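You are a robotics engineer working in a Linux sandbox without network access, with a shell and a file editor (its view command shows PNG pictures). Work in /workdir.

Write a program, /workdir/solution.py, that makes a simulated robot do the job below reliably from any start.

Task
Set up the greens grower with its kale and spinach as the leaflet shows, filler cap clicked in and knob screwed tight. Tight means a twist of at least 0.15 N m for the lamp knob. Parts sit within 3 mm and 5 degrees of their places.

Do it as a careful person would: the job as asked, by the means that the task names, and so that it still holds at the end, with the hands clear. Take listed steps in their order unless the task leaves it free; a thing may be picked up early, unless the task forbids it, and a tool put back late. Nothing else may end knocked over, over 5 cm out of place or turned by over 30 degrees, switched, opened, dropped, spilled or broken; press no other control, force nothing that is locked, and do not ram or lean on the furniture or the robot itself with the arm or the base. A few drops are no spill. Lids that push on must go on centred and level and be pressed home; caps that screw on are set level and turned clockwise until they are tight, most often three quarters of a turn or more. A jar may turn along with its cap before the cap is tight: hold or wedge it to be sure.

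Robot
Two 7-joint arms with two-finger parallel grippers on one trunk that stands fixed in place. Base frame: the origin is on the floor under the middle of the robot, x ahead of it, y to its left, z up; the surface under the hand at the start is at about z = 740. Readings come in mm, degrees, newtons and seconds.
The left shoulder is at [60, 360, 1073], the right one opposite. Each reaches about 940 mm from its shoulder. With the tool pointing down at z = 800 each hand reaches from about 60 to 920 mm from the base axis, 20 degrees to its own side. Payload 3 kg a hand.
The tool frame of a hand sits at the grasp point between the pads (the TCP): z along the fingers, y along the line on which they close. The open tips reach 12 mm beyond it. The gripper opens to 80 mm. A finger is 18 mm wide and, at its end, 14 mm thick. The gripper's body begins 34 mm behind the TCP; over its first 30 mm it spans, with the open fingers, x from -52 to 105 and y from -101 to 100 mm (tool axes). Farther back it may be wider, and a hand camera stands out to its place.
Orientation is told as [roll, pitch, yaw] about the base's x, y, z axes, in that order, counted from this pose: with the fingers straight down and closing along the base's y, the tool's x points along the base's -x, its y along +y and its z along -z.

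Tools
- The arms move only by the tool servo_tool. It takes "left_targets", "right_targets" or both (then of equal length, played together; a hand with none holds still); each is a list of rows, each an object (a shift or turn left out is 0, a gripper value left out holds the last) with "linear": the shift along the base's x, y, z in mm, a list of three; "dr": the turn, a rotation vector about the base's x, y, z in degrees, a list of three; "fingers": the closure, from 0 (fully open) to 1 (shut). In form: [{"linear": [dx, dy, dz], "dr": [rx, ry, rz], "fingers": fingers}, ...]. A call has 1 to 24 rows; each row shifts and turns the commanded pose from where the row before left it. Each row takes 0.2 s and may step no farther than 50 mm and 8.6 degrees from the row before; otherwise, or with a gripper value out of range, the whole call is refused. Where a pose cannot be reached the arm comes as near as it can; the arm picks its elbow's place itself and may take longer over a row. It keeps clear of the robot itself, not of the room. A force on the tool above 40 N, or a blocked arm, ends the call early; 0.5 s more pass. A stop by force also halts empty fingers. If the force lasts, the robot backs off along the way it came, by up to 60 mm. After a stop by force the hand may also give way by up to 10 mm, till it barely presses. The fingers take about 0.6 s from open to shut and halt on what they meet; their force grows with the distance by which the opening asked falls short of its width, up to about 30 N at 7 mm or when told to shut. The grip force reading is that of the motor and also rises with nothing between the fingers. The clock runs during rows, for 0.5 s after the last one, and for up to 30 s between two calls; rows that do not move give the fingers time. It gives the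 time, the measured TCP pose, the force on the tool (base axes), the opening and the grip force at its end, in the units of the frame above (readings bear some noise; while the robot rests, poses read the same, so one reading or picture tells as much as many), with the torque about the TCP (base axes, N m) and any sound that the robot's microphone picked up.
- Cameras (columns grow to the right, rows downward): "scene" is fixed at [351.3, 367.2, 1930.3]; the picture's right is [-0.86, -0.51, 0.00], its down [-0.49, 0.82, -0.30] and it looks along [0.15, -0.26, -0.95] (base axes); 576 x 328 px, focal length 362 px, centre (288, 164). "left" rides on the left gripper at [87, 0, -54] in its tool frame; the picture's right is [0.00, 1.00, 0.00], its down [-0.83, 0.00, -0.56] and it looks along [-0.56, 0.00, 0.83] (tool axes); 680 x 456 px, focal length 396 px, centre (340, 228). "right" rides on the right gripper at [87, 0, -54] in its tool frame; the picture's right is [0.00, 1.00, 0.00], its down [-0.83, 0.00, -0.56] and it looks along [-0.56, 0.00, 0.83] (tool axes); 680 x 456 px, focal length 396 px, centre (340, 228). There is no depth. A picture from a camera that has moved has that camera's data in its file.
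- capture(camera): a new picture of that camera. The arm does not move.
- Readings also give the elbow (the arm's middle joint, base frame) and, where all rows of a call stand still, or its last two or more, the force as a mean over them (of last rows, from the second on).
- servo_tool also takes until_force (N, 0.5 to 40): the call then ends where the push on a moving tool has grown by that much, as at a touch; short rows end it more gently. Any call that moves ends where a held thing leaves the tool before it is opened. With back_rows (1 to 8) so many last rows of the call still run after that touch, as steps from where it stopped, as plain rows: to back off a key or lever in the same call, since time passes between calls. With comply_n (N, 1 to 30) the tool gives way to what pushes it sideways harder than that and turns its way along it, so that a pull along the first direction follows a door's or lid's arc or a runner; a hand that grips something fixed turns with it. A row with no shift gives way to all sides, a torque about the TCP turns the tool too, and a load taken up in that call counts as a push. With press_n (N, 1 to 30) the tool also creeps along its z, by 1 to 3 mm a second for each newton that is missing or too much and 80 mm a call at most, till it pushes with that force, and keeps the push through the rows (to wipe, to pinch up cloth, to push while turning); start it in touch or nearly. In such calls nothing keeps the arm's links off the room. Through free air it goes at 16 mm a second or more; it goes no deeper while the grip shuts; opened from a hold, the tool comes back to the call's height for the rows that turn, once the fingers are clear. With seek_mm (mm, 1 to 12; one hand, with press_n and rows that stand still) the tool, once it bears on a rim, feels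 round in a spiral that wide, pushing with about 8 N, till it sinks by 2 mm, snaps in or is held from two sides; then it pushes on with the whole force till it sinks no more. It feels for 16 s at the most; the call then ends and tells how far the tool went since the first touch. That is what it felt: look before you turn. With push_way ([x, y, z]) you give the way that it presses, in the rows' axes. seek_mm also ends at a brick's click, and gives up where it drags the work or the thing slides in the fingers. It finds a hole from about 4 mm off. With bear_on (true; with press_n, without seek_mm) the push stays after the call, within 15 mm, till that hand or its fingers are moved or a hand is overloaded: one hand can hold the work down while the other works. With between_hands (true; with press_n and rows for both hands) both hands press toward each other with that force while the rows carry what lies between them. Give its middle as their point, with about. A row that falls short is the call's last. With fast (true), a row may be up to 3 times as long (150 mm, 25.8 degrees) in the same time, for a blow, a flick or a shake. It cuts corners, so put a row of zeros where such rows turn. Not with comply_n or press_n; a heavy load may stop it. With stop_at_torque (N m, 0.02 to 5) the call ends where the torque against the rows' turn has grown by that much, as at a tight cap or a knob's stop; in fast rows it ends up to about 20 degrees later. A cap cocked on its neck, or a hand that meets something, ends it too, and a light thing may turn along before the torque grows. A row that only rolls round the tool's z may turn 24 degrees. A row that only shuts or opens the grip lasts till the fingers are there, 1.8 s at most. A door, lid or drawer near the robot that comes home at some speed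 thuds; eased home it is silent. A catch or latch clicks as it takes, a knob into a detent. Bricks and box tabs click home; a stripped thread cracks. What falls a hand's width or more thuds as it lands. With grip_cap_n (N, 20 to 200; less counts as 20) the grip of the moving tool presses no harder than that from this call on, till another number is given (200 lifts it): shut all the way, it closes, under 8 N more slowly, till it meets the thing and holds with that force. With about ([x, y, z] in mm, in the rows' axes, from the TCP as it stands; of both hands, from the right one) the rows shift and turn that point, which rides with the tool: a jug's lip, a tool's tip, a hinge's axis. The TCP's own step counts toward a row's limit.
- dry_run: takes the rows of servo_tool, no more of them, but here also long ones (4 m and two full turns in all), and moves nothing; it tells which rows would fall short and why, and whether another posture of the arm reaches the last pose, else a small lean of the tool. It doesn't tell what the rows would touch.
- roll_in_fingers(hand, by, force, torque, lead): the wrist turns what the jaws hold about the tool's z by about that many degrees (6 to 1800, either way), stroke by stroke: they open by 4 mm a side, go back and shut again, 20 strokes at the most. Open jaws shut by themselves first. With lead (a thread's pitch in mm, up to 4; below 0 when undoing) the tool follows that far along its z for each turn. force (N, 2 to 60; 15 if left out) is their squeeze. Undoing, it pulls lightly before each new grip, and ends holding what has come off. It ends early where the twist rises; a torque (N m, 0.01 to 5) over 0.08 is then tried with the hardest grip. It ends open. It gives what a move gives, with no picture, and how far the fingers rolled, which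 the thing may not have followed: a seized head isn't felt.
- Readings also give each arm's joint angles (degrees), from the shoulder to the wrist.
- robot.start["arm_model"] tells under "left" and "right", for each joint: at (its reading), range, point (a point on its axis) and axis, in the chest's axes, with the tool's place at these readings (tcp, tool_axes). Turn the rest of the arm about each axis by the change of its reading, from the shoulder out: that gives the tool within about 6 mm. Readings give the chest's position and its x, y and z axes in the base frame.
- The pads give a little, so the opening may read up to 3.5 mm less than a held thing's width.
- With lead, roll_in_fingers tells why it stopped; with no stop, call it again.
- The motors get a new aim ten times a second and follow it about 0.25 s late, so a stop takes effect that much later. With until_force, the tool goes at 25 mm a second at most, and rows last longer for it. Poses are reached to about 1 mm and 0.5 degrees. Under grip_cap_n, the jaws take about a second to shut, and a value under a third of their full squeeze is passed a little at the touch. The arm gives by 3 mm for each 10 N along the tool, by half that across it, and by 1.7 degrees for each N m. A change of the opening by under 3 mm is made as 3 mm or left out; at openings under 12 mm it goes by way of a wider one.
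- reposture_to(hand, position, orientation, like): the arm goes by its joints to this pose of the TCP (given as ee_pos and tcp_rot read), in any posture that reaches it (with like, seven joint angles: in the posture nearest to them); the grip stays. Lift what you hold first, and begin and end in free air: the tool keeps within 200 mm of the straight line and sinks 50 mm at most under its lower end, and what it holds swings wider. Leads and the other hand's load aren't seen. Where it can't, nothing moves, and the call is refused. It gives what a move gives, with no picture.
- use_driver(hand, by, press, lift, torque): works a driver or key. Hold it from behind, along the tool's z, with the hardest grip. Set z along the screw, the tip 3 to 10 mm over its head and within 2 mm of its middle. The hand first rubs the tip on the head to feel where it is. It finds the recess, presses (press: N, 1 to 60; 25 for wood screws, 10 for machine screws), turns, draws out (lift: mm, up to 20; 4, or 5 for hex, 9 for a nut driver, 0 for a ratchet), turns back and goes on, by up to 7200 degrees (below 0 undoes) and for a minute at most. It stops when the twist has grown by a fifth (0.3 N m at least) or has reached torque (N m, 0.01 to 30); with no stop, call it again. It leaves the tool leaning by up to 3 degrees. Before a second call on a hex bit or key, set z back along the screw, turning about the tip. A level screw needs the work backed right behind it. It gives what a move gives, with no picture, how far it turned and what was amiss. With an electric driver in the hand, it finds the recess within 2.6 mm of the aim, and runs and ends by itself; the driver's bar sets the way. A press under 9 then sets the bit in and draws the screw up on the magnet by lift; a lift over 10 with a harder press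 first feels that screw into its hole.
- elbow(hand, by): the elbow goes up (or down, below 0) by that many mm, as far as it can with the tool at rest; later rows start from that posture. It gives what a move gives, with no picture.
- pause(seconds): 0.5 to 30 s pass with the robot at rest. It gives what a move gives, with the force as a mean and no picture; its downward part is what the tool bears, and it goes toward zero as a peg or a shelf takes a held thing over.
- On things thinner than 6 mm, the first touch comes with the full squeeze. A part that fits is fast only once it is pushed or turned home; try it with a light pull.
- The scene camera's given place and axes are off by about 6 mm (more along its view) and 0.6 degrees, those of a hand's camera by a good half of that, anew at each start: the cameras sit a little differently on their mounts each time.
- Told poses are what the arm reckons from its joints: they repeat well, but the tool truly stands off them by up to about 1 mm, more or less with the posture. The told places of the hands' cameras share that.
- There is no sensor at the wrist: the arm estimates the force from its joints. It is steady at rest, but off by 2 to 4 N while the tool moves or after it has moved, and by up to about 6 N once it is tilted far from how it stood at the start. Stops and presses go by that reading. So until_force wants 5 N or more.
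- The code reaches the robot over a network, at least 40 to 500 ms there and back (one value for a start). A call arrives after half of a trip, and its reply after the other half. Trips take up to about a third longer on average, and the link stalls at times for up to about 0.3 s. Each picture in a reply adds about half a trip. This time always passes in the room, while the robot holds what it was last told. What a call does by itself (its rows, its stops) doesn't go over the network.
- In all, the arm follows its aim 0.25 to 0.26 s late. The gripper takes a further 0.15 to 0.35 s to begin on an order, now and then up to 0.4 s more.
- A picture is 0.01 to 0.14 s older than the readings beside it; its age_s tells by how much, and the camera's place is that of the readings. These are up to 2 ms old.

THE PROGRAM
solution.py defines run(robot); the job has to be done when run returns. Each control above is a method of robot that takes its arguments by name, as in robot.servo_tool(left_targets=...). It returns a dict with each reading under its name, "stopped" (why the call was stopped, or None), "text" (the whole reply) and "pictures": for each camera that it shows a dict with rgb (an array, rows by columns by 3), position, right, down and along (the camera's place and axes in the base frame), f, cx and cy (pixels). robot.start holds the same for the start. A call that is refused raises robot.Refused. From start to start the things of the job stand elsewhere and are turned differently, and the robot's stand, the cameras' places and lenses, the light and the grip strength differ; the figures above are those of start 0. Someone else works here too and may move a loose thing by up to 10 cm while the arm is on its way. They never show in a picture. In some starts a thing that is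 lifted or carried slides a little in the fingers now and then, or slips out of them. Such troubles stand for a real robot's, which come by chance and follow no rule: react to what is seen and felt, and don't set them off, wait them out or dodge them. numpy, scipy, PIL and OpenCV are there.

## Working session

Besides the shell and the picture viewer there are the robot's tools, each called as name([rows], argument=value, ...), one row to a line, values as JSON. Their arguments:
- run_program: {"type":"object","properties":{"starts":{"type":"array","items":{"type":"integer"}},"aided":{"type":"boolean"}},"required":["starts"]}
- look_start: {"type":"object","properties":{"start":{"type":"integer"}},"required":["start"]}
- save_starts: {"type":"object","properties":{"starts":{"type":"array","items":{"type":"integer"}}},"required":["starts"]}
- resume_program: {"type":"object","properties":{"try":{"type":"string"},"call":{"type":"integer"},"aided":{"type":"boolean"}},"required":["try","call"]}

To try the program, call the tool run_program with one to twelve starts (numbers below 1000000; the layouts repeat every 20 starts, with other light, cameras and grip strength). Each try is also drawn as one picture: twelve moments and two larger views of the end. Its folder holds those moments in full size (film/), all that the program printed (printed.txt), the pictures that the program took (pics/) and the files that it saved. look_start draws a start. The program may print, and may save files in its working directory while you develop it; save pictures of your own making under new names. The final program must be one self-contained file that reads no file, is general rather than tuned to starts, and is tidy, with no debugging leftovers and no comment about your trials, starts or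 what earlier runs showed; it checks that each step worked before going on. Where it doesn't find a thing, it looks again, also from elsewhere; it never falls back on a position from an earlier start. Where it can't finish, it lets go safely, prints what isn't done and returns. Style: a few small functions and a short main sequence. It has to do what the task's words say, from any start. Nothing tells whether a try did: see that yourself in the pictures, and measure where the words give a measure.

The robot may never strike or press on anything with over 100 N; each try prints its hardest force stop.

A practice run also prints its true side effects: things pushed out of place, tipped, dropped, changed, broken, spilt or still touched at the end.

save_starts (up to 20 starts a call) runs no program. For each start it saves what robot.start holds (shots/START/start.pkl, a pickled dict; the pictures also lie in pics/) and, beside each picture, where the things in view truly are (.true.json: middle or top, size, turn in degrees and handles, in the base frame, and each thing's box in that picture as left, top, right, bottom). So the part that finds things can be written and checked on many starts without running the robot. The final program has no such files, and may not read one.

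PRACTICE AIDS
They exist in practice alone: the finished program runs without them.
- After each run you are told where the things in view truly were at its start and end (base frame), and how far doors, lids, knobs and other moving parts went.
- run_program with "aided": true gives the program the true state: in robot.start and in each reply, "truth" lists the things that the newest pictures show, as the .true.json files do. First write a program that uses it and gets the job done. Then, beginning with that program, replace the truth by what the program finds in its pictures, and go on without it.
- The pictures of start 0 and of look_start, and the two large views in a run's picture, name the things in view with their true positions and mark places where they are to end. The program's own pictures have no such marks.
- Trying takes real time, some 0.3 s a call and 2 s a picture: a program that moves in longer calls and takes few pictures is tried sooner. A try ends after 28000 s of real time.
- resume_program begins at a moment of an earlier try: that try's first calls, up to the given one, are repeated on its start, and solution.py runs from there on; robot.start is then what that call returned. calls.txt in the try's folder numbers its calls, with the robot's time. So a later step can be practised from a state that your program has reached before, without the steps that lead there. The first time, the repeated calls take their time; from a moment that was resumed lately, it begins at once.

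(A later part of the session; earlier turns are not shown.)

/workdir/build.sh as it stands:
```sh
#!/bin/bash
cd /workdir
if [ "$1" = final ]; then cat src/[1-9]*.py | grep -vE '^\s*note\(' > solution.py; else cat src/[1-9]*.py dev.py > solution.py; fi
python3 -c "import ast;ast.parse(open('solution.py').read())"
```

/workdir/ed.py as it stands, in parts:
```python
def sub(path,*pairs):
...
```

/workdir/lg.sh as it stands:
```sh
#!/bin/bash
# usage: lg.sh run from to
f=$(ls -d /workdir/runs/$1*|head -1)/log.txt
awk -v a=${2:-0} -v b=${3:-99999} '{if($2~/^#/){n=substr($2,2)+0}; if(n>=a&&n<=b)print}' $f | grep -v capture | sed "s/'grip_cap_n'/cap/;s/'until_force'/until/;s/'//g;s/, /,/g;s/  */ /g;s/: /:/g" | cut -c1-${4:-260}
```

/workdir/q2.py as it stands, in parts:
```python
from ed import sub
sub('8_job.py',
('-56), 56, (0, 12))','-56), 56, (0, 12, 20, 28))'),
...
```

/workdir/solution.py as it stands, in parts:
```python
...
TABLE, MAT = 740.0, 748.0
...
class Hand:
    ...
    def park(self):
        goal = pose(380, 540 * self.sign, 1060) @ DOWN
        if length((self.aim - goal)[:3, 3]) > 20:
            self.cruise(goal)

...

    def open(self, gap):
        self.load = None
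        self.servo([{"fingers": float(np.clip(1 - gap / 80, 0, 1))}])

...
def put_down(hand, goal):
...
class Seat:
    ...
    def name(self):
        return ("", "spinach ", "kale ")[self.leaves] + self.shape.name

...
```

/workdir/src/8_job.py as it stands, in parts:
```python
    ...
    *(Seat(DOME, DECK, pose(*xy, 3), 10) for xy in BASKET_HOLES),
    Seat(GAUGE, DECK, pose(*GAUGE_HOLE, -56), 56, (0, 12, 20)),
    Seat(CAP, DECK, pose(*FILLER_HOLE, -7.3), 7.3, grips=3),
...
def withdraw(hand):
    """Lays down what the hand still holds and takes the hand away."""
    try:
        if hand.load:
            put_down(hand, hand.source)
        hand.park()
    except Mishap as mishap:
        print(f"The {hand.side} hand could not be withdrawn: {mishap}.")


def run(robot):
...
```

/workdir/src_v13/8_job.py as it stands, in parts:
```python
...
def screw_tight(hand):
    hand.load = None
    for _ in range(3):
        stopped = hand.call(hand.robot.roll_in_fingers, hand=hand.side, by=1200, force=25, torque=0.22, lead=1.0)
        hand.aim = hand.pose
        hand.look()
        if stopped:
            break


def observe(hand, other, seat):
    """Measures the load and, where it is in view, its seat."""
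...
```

resume_program(try="040_start146", call=367)

```text
start 146: the program ran to its end; ended at 822 s after 65 calls; force stops 0; side effects: none; picture: runs/044_start146/film.png
truly, at the start (base frame, mm): grower tank middle [613.0, 201.0, 775.0], turned -169.0 degrees; water pump middle [713.0, 18.0, 771.0], turned -90.0 degrees; planting deck middle [669.0, 516.0, 765.0], turned -82.0 degrees; net basket middle [493.0, 18.0, 774.0], turned -90.0 degrees; kale plug middle [571.0, -147.0, 773.0], turned -23.0 degrees; clear dome middle [641.0, 18.0, 767.0], turned -90.0 degrees; net basket middle [493.0, -54.0, 774.0], turned -90.0 degrees; kale plug middle [567.0, 18.0, 773.0], turned -90.0 degrees; clear dome middle [641.0, -54.0, 767.0], turned -90.0 degrees; net basket middle [493.0, -126.0, 774.0], turned -90.0 degrees; spinach plug middle [784.0, -133.0, 751.0], turned -96.0 degrees; clear dome middle [641.0, -126.0, 767.0], turned -90.0 degrees; spinach plug middle [588.0, -60.0, 773.0], turned 120.0 degrees; clear dome middle [585.0, -245.0, 765.0], turned -78.0 degrees; water gauge middle [713.0, -198.0, 784.0], turned -90.0 degrees; lamp post middle [458.0, 487.0, 763.0], turned 64.0 degrees
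truly, at the end (base frame, mm): grower tank middle [493.0, 163.0, 775.0], turned -179.0 degrees; planting deck middle [493.0, 181.0, 820.0], turned -179.0 degrees; net basket middle [583.0, 165.0, 801.0], turned -91.0 degrees; kale plug middle [524.0, 164.0, 804.0], turned -2.0 degrees; clear dome middle [463.0, 163.0, 837.0], turned -123.0 degrees; net basket middle [463.0, 163.0, 801.0], turned -69.0 degrees; kale plug middle [583.0, 166.0, 804.0], turned -88.0 degrees; clear dome middle [583.0, 165.0, 837.0], turned -91.0 degrees; net basket middle [523.0, 164.0, 801.0], turned -79.0 degrees; spinach plug middle [403.0, 161.0, 804.0], turned -133.0 degrees; clear dome middle [523.0, 164.0, 837.0], turned -119.0 degrees; net basket middle [403.0, 161.0, 801.0], turned 94.0 degrees; spinach plug middle [464.0, 162.0, 804.0], turned 165.0 degrees; clear dome middle [403.0, 161.0, 837.0], turned 2.0 degrees; water gauge middle [300.0, -60.0, 748.0], turned -41.0 degrees; lamp post middle [458.0, 487.0, 763.0], turned 47.0 degrees
Trying the gauge again, as the gauge slipped out.
EXC KeyError('second recover')
```

```bash
cd /workdir; ./lg.sh 044 395 440 230 | grep -v " fit gauge" | head -110
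```

```text
698 seated gauge [0.9 0.2 0.8] 1.9 0.08 0.0
698 seated dome [-0.1 -0.2 0.4] 0.4 0.94 0.75
698 seated dome [0.2 0.4 0.1] 0.2 0.91 0.73
698 seated dome [-0.6 0.7 -0.1] 0.4 0.88 0.74
698 seated dome [-0.6 -0.2 0. ] 0.4 0.95 0.64
698 stock [(gau,574,-93,756,86,0.84)]
706 #396 repos r {} [532.4,-117.2,952.0] [-0.1,8.1,29.8] F [1.7,1.4,-0.4] g 80.1 0.0 
709 #398 repos r {} [539.6,-58.1,951.8] [-0.1,7.8,-45.3] F [1.7,0.9,-0.9] g 80.1 0.0 
714 #400 repos r {} [586.9,-139.5,951.9] [-0.2,7.9,105.0] F [0.6,0.4,-1.4] g 80.1 0.0 
714 inspect (gau,574,-93,756,86,0.95) [(gau,574,-93,756,86,0.83)]
714 STEP 14 gauge after call 401
714 plan gauge 9999
714 aside right gauge 86 to (86,False) [403.98606527 84.39553913] False
747 #402 repos r {} [546.9,-96.8,944.4] [0.0,0.1,9.0] F [1.0,0.0,-0.4] g 80.1 0.1 
749 #403 servo r {n:1,d:[0,0,0],f:0.66} [547.0,-96.7,944.4] [0.0,0.1,9.0] F [0.7,0.2,-0.5] g 27.2 0.0 
750 #404 servo r {n:4,d:[0.0,0.0,-121.2]} [546.6,-97.3,822.9] [0.0,0.1,9.0] F [0.6,1.9,-0.7] g 27.2 0.0 
752 #406 servo r {n:1,d:[-0.3,0.1,-30.1]} [546.3,-97.3,793.1] [0.0,0.1,9.0] F [0.3,1.7,-1.4] g 27.2 0.1 
754 #407 servo r {until:8,n:6,d:[0.0,0.0,-30.0]} [546.7,-96.7,763.3] [0.0,0.1,9.0] F [1.5,1.9,-0.9] g 27.2 0.1 
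755 #408 servo r {cap:200,n:2,d:[0,0,0],f:1.0} [546.6,-96.7,763.4] [0.0,0.1,9.0] F [1.4,2.0,-0.6] g 16.8 25.0 
756 #409 servo r {n:3,d:[0.0,0.0,30.0]} [545.8,-97.2,792.5] [0.0,0.1,9.0] F [0.5,0.7,-2.0] g 16.8 24.8 
758 #410 servo r {n:4,d:[0.0,0.0,151.3]} [545.8,-96.9,944.6] [0.0,0.1,9.0] F [0.0,1.8,-1.8] g 16.8 25.0 
759 #411 repos r {} [364.9,34.0,944.3] [0.1,-0.5,52.2] F [2.0,1.0,-0.6] g 16.8 24.6 
761 #412 servo r {n:5,d:[0.0,0.0,-164.9]} [365.3,34.0,779.7] [0.1,-0.6,52.0] F [0.2,2.1,-0.9] g 16.8 25.1 
764 #413 servo r {until:5,n:7,d:[0.0,0.0,-26.0]} [365.4,34.4,755.0] [0.1,-0.5,52.0] F [1.4,0.7,0.3] g 16.8 25.6 STOP row 7 (right hand):force 
765 #414 servo r {n:1,d:[0,0,0],f:0.67} [365.4,34.4,755.0] [0.1,-0.5,52.0] F [1.4,0.9,0.0] g 26.9 0.0 
766 #415 servo r {n:3,d:[0.0,0.0,40.0]} [365.3,34.4,795.0] [0.1,-0.5,52.0] F [0.2,0.2,-2.7] g 26.9 0.0 
768 #416 servo r {n:4,d:[0.0,0.0,149.4]} [365.0,34.2,944.4] [0.1,-0.5,52.0] F [1.0,1.2,-1.7] g 26.9 0.0 
769 #417 repos r {} [347.2,21.0,943.6] [-0.2,8.0,44.9] F [1.4,2.0,-1.3] g 26.9 0.1 
771 #418 servo r {n:1,d:[0,0,0],f:0.0} [347.3,20.8,944.0] [-0.2,8.1,44.9] F [1.4,1.5,-1.3] g 79.8 0.1 
774 #420 repos r {} [406.6,13.0,944.3] [0.1,8.0,120.1] F [0.1,1.1,-0.5] g 79.8 0.0 
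778 #422 repos r {} [338.9,80.9,943.8] [-0.3,8.1,-30.2] F [1.6,2.2,-1.0] g 79.8 0.2 
778 inspect (gau,382,56,747,86,0.0) [(gau,383,57,748,85,0.84)]
778 plan gauge 9999
778 aside right gauge 85 to (86,False) [354.57923573 61.43108502] False
811 #424 repos r {} [365.7,35.3,944.7] [-0.1,0.0,51.2] F [0.9,0.9,-0.9] g 79.8 0.0 
813 #425 servo r {n:1,d:[0,0,0],f:0.66} [365.2,35.0,944.7] [-0.1,0.0,51.2] F [1.4,1.4,-1.2] g 27.2 0.1 
814 #426 servo r {n:4,d:[0.0,0.0,-129.2]} [365.1,34.8,814.9] [-0.2,0.0,51.2] F [0.6,2.2,-0.8] g 27.2 0.1 
816 #428 servo r {n:1,d:[-0.3,0.1,-30.0]} [365.0,35.0,784.9] [-0.1,0.0,51.2] F [-0.1,2.5,-0.9] g 27.2 0.0 
817 #429 servo r {until:8,n:6,d:[0.0,0.0,-30.0]} [365.2,35.1,755.1] [-0.2,0.0,51.2] F [1.1,0.3,-0.5] g 27.2 0.1 
819 #430 servo r {cap:200,n:2,d:[0,0,0],f:1.0} [365.1,35.1,755.1] [-0.2,-0.1,51.2] F [1.3,0.6,-0.4] g 16.8 25.2 
820 #431 servo r {n:3,d:[0.0,0.0,30.0]} [364.9,34.3,785.4] [-0.2,-0.1,51.2] F [1.5,0.8,-2.9] g 16.8 25.3 
822 #432 servo r {n:4,d:[0.0,0.0,159.2]} [364.5,34.6,943.2] [-0.1,-0.1,51.2] F [1.1,0.8,-1.1] g 0.0 18.7 STOP row 4 (right hand):the held thing left the tool 
822 MISHAP the gauge slipped out
822 Traceback (most recent call last):
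 File "solution.py",line 1999,in run
 try:(_resume if _STATE else _run)(_Proxy(robot))
 ~~~~~~~~~~~~~~~~~~~~~~~~~~~~~^^^^^^^^^^^^^^^
 File "solution.py",line 1993,in _resume
 assemble(*H)
 ~~~~~~~~^^^^
 File "solution.py",line 1864,in assemble
 (recover if troubled else install)(hand,seat)
 ~~~~~~~~~~~~~~~~~~~~~~~~~~~~~~~~~~^^^^^^^^^^^^
 File "solution.py",line 2013,in recover
 if _CNT[0]>1:raise KeyError(second recover)
 ^^^^^^^^^^^^^^^^^^^^^^^^^^^^^^^^
KeyError:second recover
```

```bash
cd /workdir; python3 - <<'E'
from ed import sub
sub('8_job.py',("56, (0, 12, 20)),","56, (0, 12, 20, 28)),"))
E
./resume.sh 040_start146 14 15; cat lay.txt >> solution.py; cat >> solution.py <<'E'

_K=14;_AT=(590,-90,MAT+2);_LEAN=-25
_rec2=recover;_CNT=[0]
def recover(h,s):
    _CNT[0]+=1
    if _CNT[0]>1: raise KeyError('second recover')
    return _rec2(h,s)
E
python3 -c "import ast;ast.parse(open('solution.py').read())"; ./lg.sh 041 410 420 230 | grep " fit gauge" | head -40
```

```text
656 STEP 14 gauge after call 367
040_start146
752 fit gauge [414,416] d [-0.04 -0.5 1.25] [-0. -0. 0.] sup 0.78
752 fit gauge [414,416] d [-1.25 -0.48 -0.65] [-0. -0.2 0. ] sup 0.80
752 fit gauge [414,416] d [-3.09 -0.44 -3.47] [ 0. -0.2 -0. ] sup 0.79
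752 fit gauge [414,416] d [ 0.67 -0.43 2.37] [ 0. 0.2 -0. ] sup 0.56
752 fit gauge [414,416] d [-0.96 -0.38 -0.22] [ 0. 0.1 -0. ] sup 0.57
752 fit gauge [414,416] d [ 3.58 -0.49 -0.1 ] [-0. 7.1 0. ] sup 0.78
752 fit gauge [414,416] d [-3.06 -0.52 3.48] [-0. -7.7 0. ] sup 0.80
752 fit gauge [414,416] d [ 3.58 0.65 -1.6 ] [-0. 13.4 0.2] sup 0.59
752 fit gauge [414,416] d [-3.46 -1.34 1.09] [ 0.1 -3.1 -0.5] sup 0.29
752 fit gauge [414,416] d [ 0.35 -0.48 -4.38] [0. 6.9 0. ] sup 0.80
752 fit gauge [414,416] d [-6.4 -0.47 -0.84] [-0. -7.9 -0. ] sup 0.80
752 fit gauge [414,416] d [ 4.64 -0.41 -5.48] [-0. 14.9 0.1] sup 0.71
752 fit gauge [414,416] d [-3.11 -1.17 -0.73] [ 0.1 -3.8 -0.2] sup 0.26
752 fit gauge [414,416] d [ 3.61 -0.42 0.16] [ 0. 7.6 -0. ] sup 0.55
752 fit gauge [414,416] d [-2.9 -0.43 3.77] [ 0. -5.3 -0.1] sup 0.60
752 fit gauge [414,416] d [ 4.09 0.35 -0.79] [-0. 8.2 0. ] sup 0.43
752 fit gauge [414,416] d [-1.96 -0.97 2.86] [ 0. -0.1 -0.2] sup 0.23
```

resume_program(try="040_start146", call=367)

```text
start 146: the program ran to its end; ended at 762 s after 60 calls; force stops 0; side effects: none; picture: runs/045_start146/film.png
truly, at the start (base frame, mm): grower tank middle [613.0, 201.0, 775.0], turned -169.0 degrees; water pump middle [713.0, 18.0, 771.0], turned -90.0 degrees; planting deck middle [669.0, 516.0, 765.0], turned -82.0 degrees; net basket middle [493.0, 18.0, 774.0], turned -90.0 degrees; kale plug middle [571.0, -147.0, 773.0], turned -23.0 degrees; clear dome middle [641.0, 18.0, 767.0], turned -90.0 degrees; net basket middle [493.0, -54.0, 774.0], turned -90.0 degrees; kale plug middle [567.0, 18.0, 773.0], turned -90.0 degrees; clear dome middle [641.0, -54.0, 767.0], turned -90.0 degrees; net basket middle [493.0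, -126.0, 774.0], turned -90.0 degrees; spinach plug middle [784.0, -133.0, 751.0], turned -96.0 degrees; clear dome middle [641.0, -126.0, 767.0], turned -90.0 degrees; spinach plug middle [588.0, -60.0, 773.0], turned 120.0 degrees; clear dome middle [585.0, -245.0, 765.0], turned -78.0 degrees; water gauge middle [713.0, -198.0, 784.0], turned -90.0 degrees; lamp post middle [458.0, 487.0, 763.0], turned 64.0 degrees
truly, at the end (base frame, mm): grower tank middle [493.0, 163.0, 775.0], turned -179.0 degrees; planting deck middle [493.0, 181.0, 820.0], turned -179.0 degrees; net basket middle [583.0, 165.0, 801.0], turned -91.0 degrees; kale plug middle [524.0, 164.0, 804.0], turned -2.0 degrees; clear dome middle [463.0, 163.0, 837.0], turned -123.0 degrees; net basket middle [463.0, 163.0, 801.0], turned -69.0 degrees; kale plug middle [583.0, 166.0, 804.0], turned -88.0 degrees; clear dome middle [583.0, 165.0, 837.0], turned -91.0 degrees; net basket middle [523.0, 164.0, 801.0], turned -79.0 degrees; spinach plug middle [403.0, 161.0, 804.0], turned -133.0 degrees; clear dome middle [523.0, 164.0, 837.0], turned -119.0 degrees; net basket middle [403.0, 161.0, 801.0], turned 94.0 degrees; spinach plug middle [464.0, 162.0, 804.0], turned 165.0 degrees; clear dome middle [403.0, 161.0, 837.0], turned 2.0 degrees; water gauge middle [573.0, 216.0, 795.0], turned 176.0 degrees; lamp post middle [458.0, 487.0, 763.0], turned 47.0 degrees
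EXC KeyError('upto')
```

```bash
cd /workdir; python3 - <<'E'
from ed import sub
sub('8_job.py',('''    try:
        if hand.load:
            put_down(hand, hand.source)
        hand.park()
    except Mishap as mishap:
        print(f"The {hand.side} hand could not be withdrawn: {mishap}.")
''','''    for _ in range(3):
        try:
            if hand.load:
                put_down(hand, hand.source)
            hand.park()
            return
        except Mishap as mishap:
            print(f"The {hand.side} hand is not yet withdrawn, as {mishap}.")
'''))
E
./build.sh final; cat src/1_geometry.py; python3 -m pyflakes solution.py 2>&1 | head; awk 'length>120' solution.py | head; grep -n "note\|brief" solution.py | head
```

```text
"""Assembles the greens grower as its leaflet shows.

Poses are 4x4 matrices; lengths are in mm and angles in degrees.
"""
import contextlib
import copy
import functools
import itertools
import re
from collections import Counter
from dataclasses import dataclass, field

import cv2
import numpy as np
from scipy.spatial import ConvexHull
from scipy.spatial.transform import Rotation

TABLE, MAT = 740.0, 748.0
UP = np.array([0.0, 0.0, 1.0])
DOWN = np.diag([-1.0, 1.0, -1.0, 1.0])     # the tool with its fingers straight down


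class Mishap(Exception):
    """A step did not work out."""


class Refusal(Mishap):
    """The arm cannot do what it was asked to."""


# ---------------------------------------------------------------- poses

def pose(x=0.0, y=0.0, z=0.0, roll=0.0, pitch=0.0, yaw=0.0):
    T = np.eye(4)
    T[:3, :3] = Rotation.from_euler("xyz", [roll, pitch, yaw], degrees=True).as_matrix()
    T[:3, 3] = x, y, z
    return T


def motion(step):
    """The pose of a shift and a rotation vector, six numbers in all."""
    T = np.eye(4)
    T[:3, :3] = Rotation.from_rotvec(step[3:], degrees=True).as_matrix()
    T[:3, 3] = step[:3]
    return T


def inv(T):
    return np.linalg.inv(T)


def apply(T, points):
    return np.asarray(points, float) @ T[:3, :3].T + T[:3, 3]


def shifted(T, shift):
    T = T.copy()
    T[:3, 3] += shift
    return T


def levelled(T, z=None):
    return pose(*T[:2, 3], z or T[2, 3], yaw=heading(T[:3, 0]))


def turn_between(A, B):
    """The rotation vector, in base axes, that takes A to B."""
    return Rotation.from_matrix(B[:3, :3] @ A[:3, :3].T).as_rotvec(degrees=True)


def length(v):
    return np.linalg.norm(v, axis=-1)


def heading(v):
    return np.degrees(np.arctan2(v[1], v[0]))


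def tilt_of(v):
    return np.degrees(np.arctan2(length(v[:2]), v[2]))


def tilt(T):
    return tilt_of(T[:3, 2])


# ---------------------------------------------------------------- shapes

class Solid:
    """A convex body."""

    def __init__(self, corners):
        self.corners = np.array(corners, float)
        self.middle = (self.corners.min(0) + self.corners.max(0)) / 2
        self.planes = np.unique(ConvexHull(self.corners).equations.round(5), axis=0)

    def distance(self, points):
        """How far points lie outside (at least); below zero inside."""
        return (points @ self.planes[:, :3].T + self.planes[:, 3]).max(-1)

    def cuts(self, eye, points, grow, beyond=1.0):
        """Which lines of sight pass through the body, if it is grown by so much."""
        gap = -(self.planes[:, :3] @ eye + self.planes[:, 3] - grow)
        rate = (points - eye) @ self.planes[:, :3].T
        at = gap / np.where(abs(rate) < 1e-9, 1e-9, rate)
        enter = np.where(rate < 0, at, 0).max(1)
        return enter < np.minimum(np.where(rate >= 0, at, np.inf).min(1), beyond)

    def top(self, T, places):
        """The height of the posed body over these places on the table; 0 beside it."""
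        planes = self.planes @ inv(T)
        rate = np.where(abs(planes[:, 2]) < 1e-6, 1e-6, planes[:, 2])
        at = -(places @ planes[:, :2].T + planes[:, 3]) / rate
        high = at[..., rate > 0].min(-1)
        return np.where(high >= at[..., rate < 0].max(-1), high, 0)

    def skin(self, step):
        """The corners, and points about that far apart on the surface."""
        points = grid_in(self.corners.min(0), self.corners.max(0), step)
        gaps = points @ self.planes[:, :3].T + self.planes[:, 3]
        depth = gaps.max(1, keepdims=True)
        points -= depth * self.planes[gaps.argmax(1), :3]
        return np.vstack([self.corners, points[(depth[:, 0] > -step) & (self.distance(points) < 0.01)]])


def box(xs, ys, zs):
    return Solid(list(itertools.product(xs, ys, zs)))


def circle(r, z, x=0.0, y=0.0, sides=36):
    a = np.arange(sides) * 2 * np.pi / sides
    return np.c_[x + r * np.cos(a), y + r * np.sin(a), np.full(sides, z)]


def oblong(width, depth, z, x=0.0, y=0.0):
    return np.array([[x + a * width / 2, y + b * depth / 2, z]
                     for a, b in ((-1, -1), (1, -1), (1, 1), (-1, 1))])


def lathe(*profile):
    return Solid(np.vstack([circle(r, z) for r, z in profile]))


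def grid_in(low, high, step):
    axes = [np.arange(a + (b - a) % step / 2, b + 1e-6, step) for a, b in zip(low, high)]
    return np.stack(np.meshgrid(*axes, indexing="ij"), -1).reshape(-1, len(axes))
python3.13: No module named pyflakes
```

```bash
cd /workdir; cat src/3_vision.py
```

```text
# ---------------------------------------------------------------- pictures

WOOD = np.array([190.0, 165.0, 130.0])


def fingers(gap):
    """The two fingers in the tool frame."""
    tip = ((9, 0, 12), (9, 14, 12), (10, 0, -8), (10, 16, -8))
    shank = ((10, 2, -8), (10, 16, -8), (14, 14, -34), (14, 42, -34))
    return [Solid([(a * x, side * (gap / 2 + y), z) for a in (-1, 1) for x, y, z in part])
            for side in (-1, 1) for part in (tip, shank)]


def camera_pose(picture):
    axes = np.array([picture["right"], picture["down"], picture["along"]], float).T
    return motion([*picture["position"], *Rotation.from_matrix(axes).as_rotvec(degrees=True)])


def wood_in(rgb):
    """A list with the table's colour in the picture; it is empty if little of the table shows."""
    r, g, b = some = rgb[::4, ::4].reshape(-1, 3).T
    wood = (r > g) & (g > 1.12 * b) & (r > 100)
    return [np.median(some[:, wood], axis=1)] if wood.mean() > 0.05 else []


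class View:
    """A picture of a hand's camera.

    All views of a camera share its correction, mount, and the colours of the table that it saw, woods.
    """

    def __init__(self, picture, mount, woods, tool, gap):
        self.rgb, self.told = picture["rgb"].astype(np.float32), camera_pose(picture)
        self.f, self.centre = picture["f"], np.array([picture["cx"], picture["cy"]]) - 0.5
        self.mount, self.woods, self.colours = mount, woods, {}
        woods += wood_in(self.rgb)
        self.screens = [(tool, finger) for finger in fingers(gap)]
        self.clear = self.beside(self.screens, 22)

    @property
    def camera(self):
        return self.told @ motion(self.mount)

    def project(self, points):
        local = apply(inv(self.camera), points)
        return local[..., :2] / np.maximum(local[..., 2:], 1) * self.f + self.centre

    def frames(self, pixels, margin=4):
        return ((pixels > margin) & (pixels < np.array(self.rgb.shape[1::-1]) - 1 - margin)).all(-1)

    def shows(self, point):
        pixel = self.project(point)
        return self.frames(pixel, 20) and self.clear[int(pixel[1]), int(pixel[0])] > 0

    def sample(self, image, pixels, kind=cv2.INTER_LINEAR):
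        pixels = pixels.astype(np.float32)
        return cv2.remap(image, pixels[..., 0], pixels[..., 1], kind, borderMode=cv2.BORDER_REPLICATE)

    def beside(self, bodies, margin):
        """1 where the picture shows none of the posed bodies."""
        covered = np.zeros(self.rgb.shape[:2], np.uint8)
        for T, body in bodies:
            outline = self.project(apply(T, body.corners)).astype(np.int32)
            cv2.fillConvexPoly(covered, cv2.convexHull(outline), 1)
        return 1 - cv2.dilate(covered, np.ones((2 * margin + 1,) * 2, np.uint8)).astype(np.float32)

    def warp(self, low, z, cell):
        """The homography from a map of the level z, which begins at low, to the picture."""
        lens = np.array([[self.f, 0, self.centre[0]], [0, self.f, self.centre[1]], [0, 0, 1]])
        return lens @ inv(self.camera)[:3] @ np.array([[0, cell, low[0]], [cell, 0, low[1]], [0, 0, z], [0, 0, 1]])

    def only(self, mask):
        """The view with all else blotted out."""
        view = copy.copy(self)
        view.clear = self.clear * mask
        return view

    def colour(self, name):
        """How much each pixel has that colour, from 0 to 1."""
        if not self.colours:
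            for key, shares in classify(self.rgb, np.median(self.woods or [WOOD], axis=0)).items():
                self.colours[key] = np.round(255 * shares).astype(np.uint8)
        return self.colours[name] / np.float32(255)


def ramp(value, zero, one):
    return np.clip((value - zero) / (one - zero), 0, 1)


def classify(rgb, usual_wood):
    """Maps of the parts' colours, with the wooden table as the reference for light and cast."""
    gain = WOOD / usual_wood * usual_wood[1] / (wood_in(rgb) or [usual_wood])[0][1]
    r, g, b = cv2.split(np.log(cv2.GaussianBlur(rgb, (0, 0), 0.7) * gain.astype(np.float32) + 8))
    warm, cool, light = r - g, b - g, np.maximum(np.maximum(r, g), b) - np.log(198.0).item()
    disc = cv2.getStructuringElement(cv2.MORPH_ELLIPSE, (9, 9))
    peat = ramp(warm + cool, -0.04, 0.03) * ramp(warm, 0.02, 0.09) * ramp(cool, 0.16, 0.08) * ramp(light, -0.25, -0.42)
    blue = np.maximum(ramp(b - r + np.clip(light + 0.3, 0, 0.25), 0.6, 0.8),
                      ramp(warm + cool, 0.03, 0.08) * ramp(cool, 0.05, 0.1) * ramp(warm, 0.12, 0.05))
    return {
        "white": ramp(b - r, -0.26, -0.16) * ramp(b - r, 0.3, 0.18) * ramp(abs(warm + cool), 0.3, 0.2)
        * ramp(light, -0.9, -0.7),
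        "wood": ramp(b - r, -0.2, -0.28) * ramp(cool, -0.5, -0.4) * ramp(abs(warm - 0.15), 0.15, 0.1)
        * ramp(light, -0.5, -0.35),
        "mat": ramp(b - r, 0.15, 0.25) * (1 - blue),
        "green": ramp(warm, -0.05, -0.15) * ramp(cool, -0.05, -0.15),
        "leaf": ramp(warm, -0.05, -0.15) * ramp(cool, -0.28, -0.42),
        "purple": ramp(warm, 0.15, 0.3) * ramp(cool, 0.05, 0.2),
        "blue": blue,
        "yellow": ramp(cool, -0.55, -0.8) * ramp(warm, -0.1, 0.0),
        "red": ramp(warm, 0.6, 0.85) * ramp(b - r, -0.45, -0.65),
        "soil": ramp(warm, 0.08, 0.18) * ramp(light, -2.1, -1.8),
        "peat": peat,
        "dark": ramp(light, -0.52, -0.75) * ramp(b - r, 0.27, 0.14) * (1 - peat),
        "ring": ramp(cv2.morphologyEx(b, cv2.MORPH_TOPHAT, disc), 0.04, 0.14) * ramp(light, -0.7, -0.4)
        * ramp(b - r, -0.3, -0.2),
    }


# ---------------------------------------------------------------- measuring a part by its edges

def spread(loop, view):
    """Points along a closed loop, a few pixels apart, and their outward normals in the picture."""
    pixels = view.project(loop)
    sides = np.roll(pixels, -1, 0) - pixels
    ends = np.cumsum(length(sides))
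    count = int(np.clip(ends[-1] / 3, 8, 120))
    at = (np.arange(count) + 0.5) * ends[-1] / count
    side = np.searchsorted(ends, at)
    left = ((ends[side] - at) / length(sides[side]))[:, None]
    sense = np.sign(cv2.contourArea(pixels.astype(np.float32), True))
    normals = sides[side, ::-1] * [sense, -sense] / length(sides[side])[:, None]
    return loop[side] * left + np.roll(loop, -1, 0)[side] * (1 - left), normals


def visible_edges(thing, view, others):
    """The thing's edges that nothing hides: points, normals in the picture and tones."""
    shape, eye = thing.shape, view.camera[:3, 3]
    own_eye, own = apply(inv(thing.pose), eye), inv(thing.pose)
    loops = [(apply(thing.pose, loop), tone, None) for loop, tone in shape.marks
             if (abs(own_eye[2]) > length(own_eye) / 5 if shape is DOME else own_eye[2] > loop[0, 2])]
    for solid, tone in zip(shape.solids, shape.tones):
        corners = apply(thing.pose, solid.corners)
        hull = cv2.convexHull(view.project(corners).astype(np.float32), returnPoints=False)
        loops.append((corners[hull[:, 0]], tone, solid))
    found = [np.zeros((0, 8))]
    for loop, tone, source in loops:
        points, normals = spread(loop, view)
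        keep = view.frames(view.project(points))
        for solid in shape.solids if shape is not DOME else ():
            if solid is not source:
                grow, beyond = (-0.3, 1.0) if source is None else (0.7, np.inf)
                keep &= ~solid.cuts(own_eye, apply(own, points), grow, beyond)
        found.append(np.c_[points, normals, np.tile(tone, (len(points), 1))][keep])
    found = np.vstack(found)
    found = found[in_sight(found[:, :3], thing, view, others)]
    return found[:, :3], found[:, 3:5], found[:, 5:]


def hidden(points, eye, bodies, grow=0.5):
    """Which of the points the posed bodies hide from the eye."""
    points = np.atleast_2d(points)
    cuts = [body.cuts(apply(inv(T), eye), apply(inv(T), points), grow) for T, body in bodies]
    return np.any([np.zeros(len(points))] + cuts, axis=0)


def in_sight(points, thing, view, others):
    """Which points of the thing neither the hands nor the other things hide."""
    eye = view.camera[:3, 3]
    way = (thing.middle - eye) / length(thing.middle - eye)
    in_line = [o for o in others if o is not thing and o.shape is not DOME
               and length(np.cross(o.middle - eye, way)) < (thing.shape.size + o.shape.size) / 2]
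    return ~(hidden(points, eye, view.screens, 2.5) | hidden(points, eye, bodies_of(in_line)))


def edge_offsets(view, pixels, normals, tones, reach):
    """How many pixels farther out each edge really lies; NaN where there is none."""
    steps = np.arange(-reach - 1.5, reach + 1.6, 0.5)
    line = pixels[:, None] + normals[:, None] * steps[:, None]
    across = (normals[:, ::-1] * [1, -1])[:, None]
    profile = sum(view.sample(view.rgb, line + k * across, cv2.INTER_CUBIC) for k in (-1, 0, 1)) / 3
    change = profile[:, :-2] - profile[:, 2:]
    fall = np.where(tones.any(1)[:, None], (change * tones[:, None]).sum(-1), length(change) / 2)
    before, here, after, steps = fall[:, :-2], fall[:, 1:-1], fall[:, 2:], steps[2:-2]
    merit = np.where((here >= before) & (here > after) & (here > 6), here, 0) * np.exp(-(steps / reach) ** 2)
    best = np.arange(len(merit)), merit.argmax(1)
    bend = np.minimum(before[best] - 2 * here[best] + after[best], -1e-6)
    return np.where(merit[best] > 0, steps[best[1]] + (before[best] - after[best]) / bend / 4, np.nan)


def edge_equations(thing, view, others, reach):
    """The edges' offsets and how they change with a motion of the thing and of the camera."""
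    points, normals, tones = visible_edges(thing, view, others)
    if not len(points):
        return np.zeros(0), np.zeros((0, 6)), np.zeros((0, 6))
    offsets = edge_offsets(view, view.project(points), normals, tones, reach)
    camera = view.camera
    local = apply(inv(camera), points)
    slope = np.c_[normals, -(normals * local[:, :2]).sum(1) / local[:, 2]] * view.f / local[:, 2:]
    world = slope @ camera[:3, :3].T
    return (offsets, np.c_[world, np.radians(np.cross(points - thing.middle, world))],
            -np.c_[slope, np.radians(np.cross(local, slope))])


def robust_step(offsets, slopes, weights, drift, doubt, scale):
    """The least-squares step that heeds the prior and passes over stray edges."""
    good = ~np.isnan(offsets)
    offsets, slopes, step = offsets[good], slopes[good], np.zeros(len(doubt))
    for _ in range(5):
        weighted = slopes.T * weights[good] / (1 + ((offsets - slopes @ step) / scale) ** 2)
        step = np.linalg.solve(weighted @ slopes + np.diag(doubt ** -2), weighted @ offsets - drift / doubt ** 2)
    return step


def support(matched, slopes):
    """The share of the edges that were matched; less if those across one of the thing's axes were not."""
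    share = matched.sum() / max(len(matched), 15)
    across = (slopes / length(slopes)[:, None]) ** 2
    return min(share, 0.25 + ((matched @ across + 2 * share) / (across.sum(0) + 2)).min())


def fit(things, views, doubt, others=(), reaches=(6, 4, 2.5, 2), axes=np.eye(3), calibrate=False):
    """Moves the things till their edges lie on those in the pictures.

    doubt is how far each may be off along and about the given axes. With calibrate, the
    camera's mount is corrected as well.
    """
    count = len(things)
    doubt = np.r_[np.tile(np.array(doubt, float), count), ([5] * 3 + [0.5] * 3) * calibrate]
    drift = np.r_[np.zeros(6 * count), views[0].mount if calibrate else []]
    frame = np.kron(np.eye(2), axes)
    for reach in reaches:
        offsets, slopes, owner = [], [], []
        for (i, thing), view in itertools.product(enumerate(things), views):
            off, by_thing, by_camera = edge_equations(thing, view, others, reach)
            rows = np.zeros((len(off), 6 * count + 6))
            rows[:, 6 * i:6 * i + 6], rows[:, -6:] = by_thing @ frame, by_camera
            offsets.append(off), slopes.append(rows[:, :len(doubt)]), owner.append(np.full(len(off), i))
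        weights = np.concatenate([np.full(len(off), 12 / (len(off) + 20)) for off in offsets])
        offsets, slopes, owner = np.concatenate(offsets), np.vstack(slopes), np.concatenate(owner)
        step = robust_step(offsets, slopes, weights, drift, doubt, reach / 3)
        drift += step
        for i, thing in enumerate(things):
            middle, mine = thing.middle, owner == i
            by_shift = slopes[mine, 6 * i:6 * i + 3] @ axes.T @ thing.pose[:3, :3]
            allowed = np.maximum(1.2, thing.shape.rough * length(by_shift))
            thing.pose = shifted(motion(frame @ step[6 * i:6 * i + 6]) @ shifted(thing.pose, -middle), middle)
            thing.edges = mine.sum()
            thing.support = support(abs(offsets - slopes @ step)[mine] < allowed, by_shift)
        if calibrate:
            views[0].mount += step[-6:]


# ---------------------------------------------------------------- finding parts on the table

CELL = 3.0
LEVELS = TABLE + np.arange(3, 90, 6)
FALLEN_LEANS = (0, 25, 50, 78, 90, 115, 145, 180)


def from_above(view, colour, low, cells, z, cell=CELL):
    """Where a patch of the level z shows that colour, and where it is in view at all."""
    return np.array([cv2.warpPerspective(image, view.warp(low, z, cell), (int(cells[1]), int(cells[0])),
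                                         flags=cv2.INTER_LINEAR | cv2.WARP_INVERSE_MAP)
                     for image in (view.colour(colour) * view.clear, view.clear)])


def colour_level(views, colour, low, cells, z, cell=CELL):
    """The share of the views that show the colour, over a patch of the level z."""
    votes, seen = sum(from_above(view, colour, low, cells, z, cell) for view in views)
    return votes / (seen + 0.6)


def resting(shape, lean, under, floor):
    """The shape with its middle over the origin, leaning towards its own heading under."""
    T = pose(pitch=lean) @ pose(yaw=-under)
    T = shifted(T, -apply(T, shape.middle))
    return shifted(T, UP * (floor - apply(T, shape.corners)[:, 2].min()))


def resting_poses(shape, fallen):
    """The ways in which the shape may lie; a fallen one lies any way up."""
    leans = FALLEN_LEANS if fallen and shape.size < 150 else shape.leans
    for lean, floor in itertools.product(leans, [(TABLE + MAT) / 2] + [MAT + shape.props] * bool(shape.props)):
        span = 360 if lean % 180 else 360 / (shape.turns or 360)
        for under in (0, 90) if shape is PUMP and lean % 180 else (0,):
            for yaw in np.arange(0, span, 4 if shape.size > 150 else 15):
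                yield pose(yaw=yaw) @ resting(shape, lean, under, floor)


def stencil(shape, T, radius):
    """Cells in the posed shape and cells just beside it, as (level, x, y)."""
    heights = apply(T, np.vstack([s.corners for s in shape.bulk]))[:, 2]
    levels = np.flatnonzero((LEVELS >= heights.min()) & (LEVELS <= heights.max()))
    cells = np.random.default_rng(0).integers([levels[0], -radius, -radius],
                                              [levels[-1] + 1, radius + 1, radius + 1], (8000, 3))
    points = apply(inv(T), np.c_[cells[:, 1:] * CELL, LEVELS[cells[:, 0]]])
    distance = np.min([s.distance(points) for s in shape.bulk], axis=0)
    return [chosen[:120] + [0, radius, radius]
            for chosen in (cells[distance <= 0], cells[(distance > 4) & (distance < 9)])]


@functools.cache
def stencils(shape, radius, fallen):
    return [(T, stencil(shape, T, radius)) for T in resting_poses(shape, fallen)]


def guesses(shape, views, zone, tries, fallen):
    """Rough poses at which the shape's colour fills it and stops at its sides.

    tries is the number of spots to be tried, and of poses at each.
    """
    radius = int(shape.size / 2 / CELL) + 3
    low, rise = np.array(zone[0], float), zone[2]
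    nx, ny = size = ((zone[1] - low) / CELL).astype(int)
    volume = [colour_level(views, shape.colour, low - radius * CELL, size + 2 * radius, z + rise)
              for z in LEVELS]
    peaks = []
    for T, both in stencils(shape, radius, fallen):
        inside, beside = (sum(volume[k][i:i + nx, j:j + ny] for k, i, j in cells) / max(len(cells), 1)
                          for cells in both)
        score = inside - 0.7 * beside
        for i, j in np.argwhere((score > 0.2) & (score == cv2.dilate(score, np.ones((9, 9))))):
            peaks.append((score[i, j], shifted(T, [*low + CELL * np.array([i, j]), rise])))
    spots = []
    for _, T in sorted(peaks, key=lambda peak: -peak[0])[:3000]:
        new = Thing(shape, T)
        spot = next((spot for spot in spots if length(new.middle - spot[0].middle) < shape.size / 3), None)
        if spot is None and len(spots) < tries[0]:
            spots.append([new])
        elif spot and len(spot) < tries[1] and all(difference(new, old) > 35 for old in spot):
            spot.append(new)
    return sum(spots, [])


def difference(a, b):
    """The angle between two things of one shape."""
    return length(turn_between(a.pose, b.pose)) if a.shape.turns else tilt(inv(a.pose) @ b.pose)


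def colour_share(thing, views, colour=None, points=None, others=()):
    """How much of the thing, or of the given points on it, shows that colour."""
    if points is None:
        points = thing.shape.probes if thing.shape is not DOME else circle(20.4, 3)
    points, shown, seen = apply(thing.pose, points), 0.0, 0.0
    for view in views:
        pixels = view.project(points)[None]
        clear = view.sample(view.clear, pixels) * view.frames(pixels) * in_sight(points, thing, view, others)
        shown += (view.sample(view.colour(colour or thing.shape.colour), pixels) * clear).sum()
        seen += clear.sum()
    return shown / max(seen, len(points) * min(len(views), 6) / 4)


def overlap(a, b):
    """How deep a reaches into b."""
    if length(a.middle - b.middle) > (a.shape.size + b.shape.size) / 2:
        return -np.inf
    return -b.shape.distance(apply(inv(b.pose) @ a.pose, a.shape.skin)).min()


def centre(thing, views, others):
    """Finds where along its length, and which way round, a long thing fits best; returns the gain in merit."""
    shape, before = thing.shape, merit(thing, views, others)
    along = np.eye(3)[np.ptp(shape.corners, axis=0).argmax()] * shape.size
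    ends = [np.eye(4)] + [pose(z=205, roll=180)] * (shape is POST) + [pose(yaw=180)] * (shape in (TANK, DECK))
    tries = [Thing(shape, thing.pose @ end @ pose(*along * by)) for end in ends for by in np.linspace(-0.24, 0.24, 9)]
    for one in tries:
        fit([one], views, (6, 6, 2, 0.3, 0.3, 3), others, reaches=(8, 6, 4, 3, 2))
    best = max([thing] + tries, key=lambda one: merit(one, views, others))
    thing.pose, thing.support = best.pose, best.support
    return merit(thing, views, others) - before


def settle(thing, views, others, askew):
    """Measures a loose thing again, upright on the table or a mat if that is how it seems to stand."""
    if tilt(thing.pose) < askew and thing.bottom < MAT + 10:
        upright = Thing(thing.shape, levelled(thing.pose @ pose(*thing.shape.middle)) @ pose(*-thing.shape.middle))
        tries = [Thing(thing.shape, shifted(upright.pose, UP * (floor - upright.bottom))) for floor in (TABLE, MAT)]
        for one in tries:
            fit([one], views, (3, 3, 0.5, 0.05, 0.05, 3), [t for t in others if t is not thing], reaches=(6, 4, 3, 2))
        best = max(tries, key=lambda one: one.support - abs(one.bottom - thing.bottom) / 200)
        thing.pose, thing.support = best.pose, best.support
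    else:
        fit([thing], views, (3, 3, 2, 3, 3, 3), others, reaches=(3, 2))
    thing.greenness = greenness(thing, views)


def merit(thing, views, others=()):
    return thing.support * colour_share(thing, views, others=others)


def greenness(plug, views):
    if plug.shape is not PLUG:
        return 0
    leaves = grid_in((-10, -10, 54), (10, 10, 64), 3)
    return colour_share(plug, views, "leaf", leaves) - colour_share(plug, views, "purple", leaves)


def clash(a, b):
    """Whether two things would reach into each other; the deck has holes, and a dome fits over a plant."""
    shapes = {a.shape, b.shape}
    hollow = DECK in shapes or shapes in ({DOME, PLUG}, {DOME, BASKET}) and (a.seat or b.seat)
    return not hollow and max(overlap(a, b), overlap(b, a)) > 4


def right_way_round(thing, views):
    """Of the poses in which the thing's main body looks the same, the one that its small features bear out."""
    def evidence(T):
        shape, place, slant = TELLTALES[thing.shape]
        mark = Thing(shape, T @ place)
        facing = [view for view in views
                  if tilt_of(apply(inv(mark.pose), view.camera[:3, 3])) < slant and view.shows(mark.middle)]
        if facing:
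            fit([mark], facing, (0.7, 0.7, 0.7, 0.1, 0.1, 0.1), reaches=(4, 3, 2))
        return (mark.support if facing else 0.3) + 0.05 * (T is thing.pose)

    if thing.shape not in TELLTALES:
        return thing.pose
    z, rolls = thing.shape.solids[0].middle[2], (90, 180, 270) if thing.shape is PUMP else (180,)
    return max([thing.pose] + [thing.pose @ pose(z=z, roll=roll) @ pose(z=-z) for roll in rolls], key=evidence)


def candidates(shape, views, zone, known, tries, fallen):
    """Fitted guesses at where a thing of that shape lies in the zone, each with its rating."""
    large = shape.size > 150
    alike_in_colour = [t for t in known if t.shape.colour == shape.colour and t.top > TABLE + zone[2] + 10]
    views = [view.only(view.beside(bodies_of(alike_in_colour), 2)) for view in views]
    for guess in guesses(shape, views, zone, tries, fallen) if views else ():
        for wobble in (0.3 if large else 1, 15 if fallen else 8)[:1 + (fallen or not large)]:
            thing = Thing(shape, guess.pose)
            fit([thing], views, (8, 8, 4, wobble, wobble, max(10, wobble)), known,
                reaches=(16, 12, 8, 6, 4, 3, 2) if large else (8, 6, 4, 3, 2))
            leafless = max(0, 0.2 - abs(greenness(thing, views))) * (shape is PLUG)
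            yield merit(thing, views, known) - 0.04 * (wobble > 1) - leafless, thing


def best_of(rated, wanted, views, known, least):
    """The best candidates that don't get in each other's way, as many of each shape as are wanted."""
    found = []
    for rating, thing in sorted(rated, key=lambda pair: -pair[0]):
        room = sum(t.shape is thing.shape for t in found) < wanted[thing.shape]
        if rating > least - 0.15 and room and not any(clash(thing, t) for t in [*found, *known]):
            if thing.shape.size > 150 or thing.lying:
                rating += centre(thing, views, [*found, *known])
            if rating > least:
                found.append(thing)
    for thing in found:
        settle(thing, views, [*found, *known], 2.5 if thing.shape.size > 150 else 8)
    return found


def find(wanted, views, zone, known=(), least=0.3):
    """The things that lie in the zone as they are laid out; wanted gives the number of each shape.

    A zone is two corners on the table and how high above it the things may lie.
    """
    rated = [pair for shape, count in wanted.items()
             for pair in candidates(shape, views, zone, known, (3 * count + 3, 2 * len(shape.leans)), False)]
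    return best_of(rated, wanted, views, known, least)


def find_fallen(scene, wanted, views, zones, tries, least):
    """The things that lie any way up in the zones, and neither float nor sink into the table."""
    rated, top = [], cv2.dilate(scene.obstacles(), disc(4))
    ground, views = cv2.erode(scene.floor(), disc(10)), scene.past_leaflet(views)
    for shape, zone in itertools.product(wanted, zones):
        for rating, thing in candidates(shape, views, zone, scene.things, tries, True):
            skin = apply(thing.pose, shape.skin)
            sunk, afloat = (ground[cells(skin)] - skin[:, 2]).max(), (skin[:, 2] - top[cells(skin)]).min()
            rated.append((rating - 0.03 * max(0, sunk - 1.5) - 0.01 * max(0, afloat - 4), thing))
    found = best_of(rated, wanted, views, scene.things, least)
    for thing in found:
        thing.pose = right_way_round(thing, views)
    return found


def zone_around(point, reach, rise=0):
    return point[:2] - reach, point[:2] + reach, rise
```

```bash
cd /workdir; cp -r src src_v18; ./build.sh final; python3 - <<'E'
import ast,re,collections
s=open('solution.py').read();t=ast.parse(s)
c=collections.Counter(re.findall(r'[A-Za-z_]\w*',s))
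for n in ast.walk(t):
    if isinstance(n,(ast.FunctionDef,ast.ClassDef)) and c[n.name]<2 and not n.name.startswith('__'): print('unused def',n.name)
    if isinstance(n,ast.Name) and isinstance(n.ctx,ast.Store) and c[n.id]<2: print('unused name',n.id)
for f in ast.walk(t):
    if isinstance(f,ast.FunctionDef):
        st={n.id for n in ast.walk(f) if isinstance(n,ast.Name) and isinstance(n.ctx,ast.Store)}|{a.arg for a in f.args.args}
        ld={n.id for n in ast.walk(f) if isinstance(n,ast.Name) and isinstance(n.ctx,ast.Load)}
        u=st-ld-{'_','self'}
        if u: print(f.name,u)
print(len(s.split('\n')),'open(' in s.replace('.open(','').replace('def open(',''))
E
```

```text
unused def run
1893 False
```

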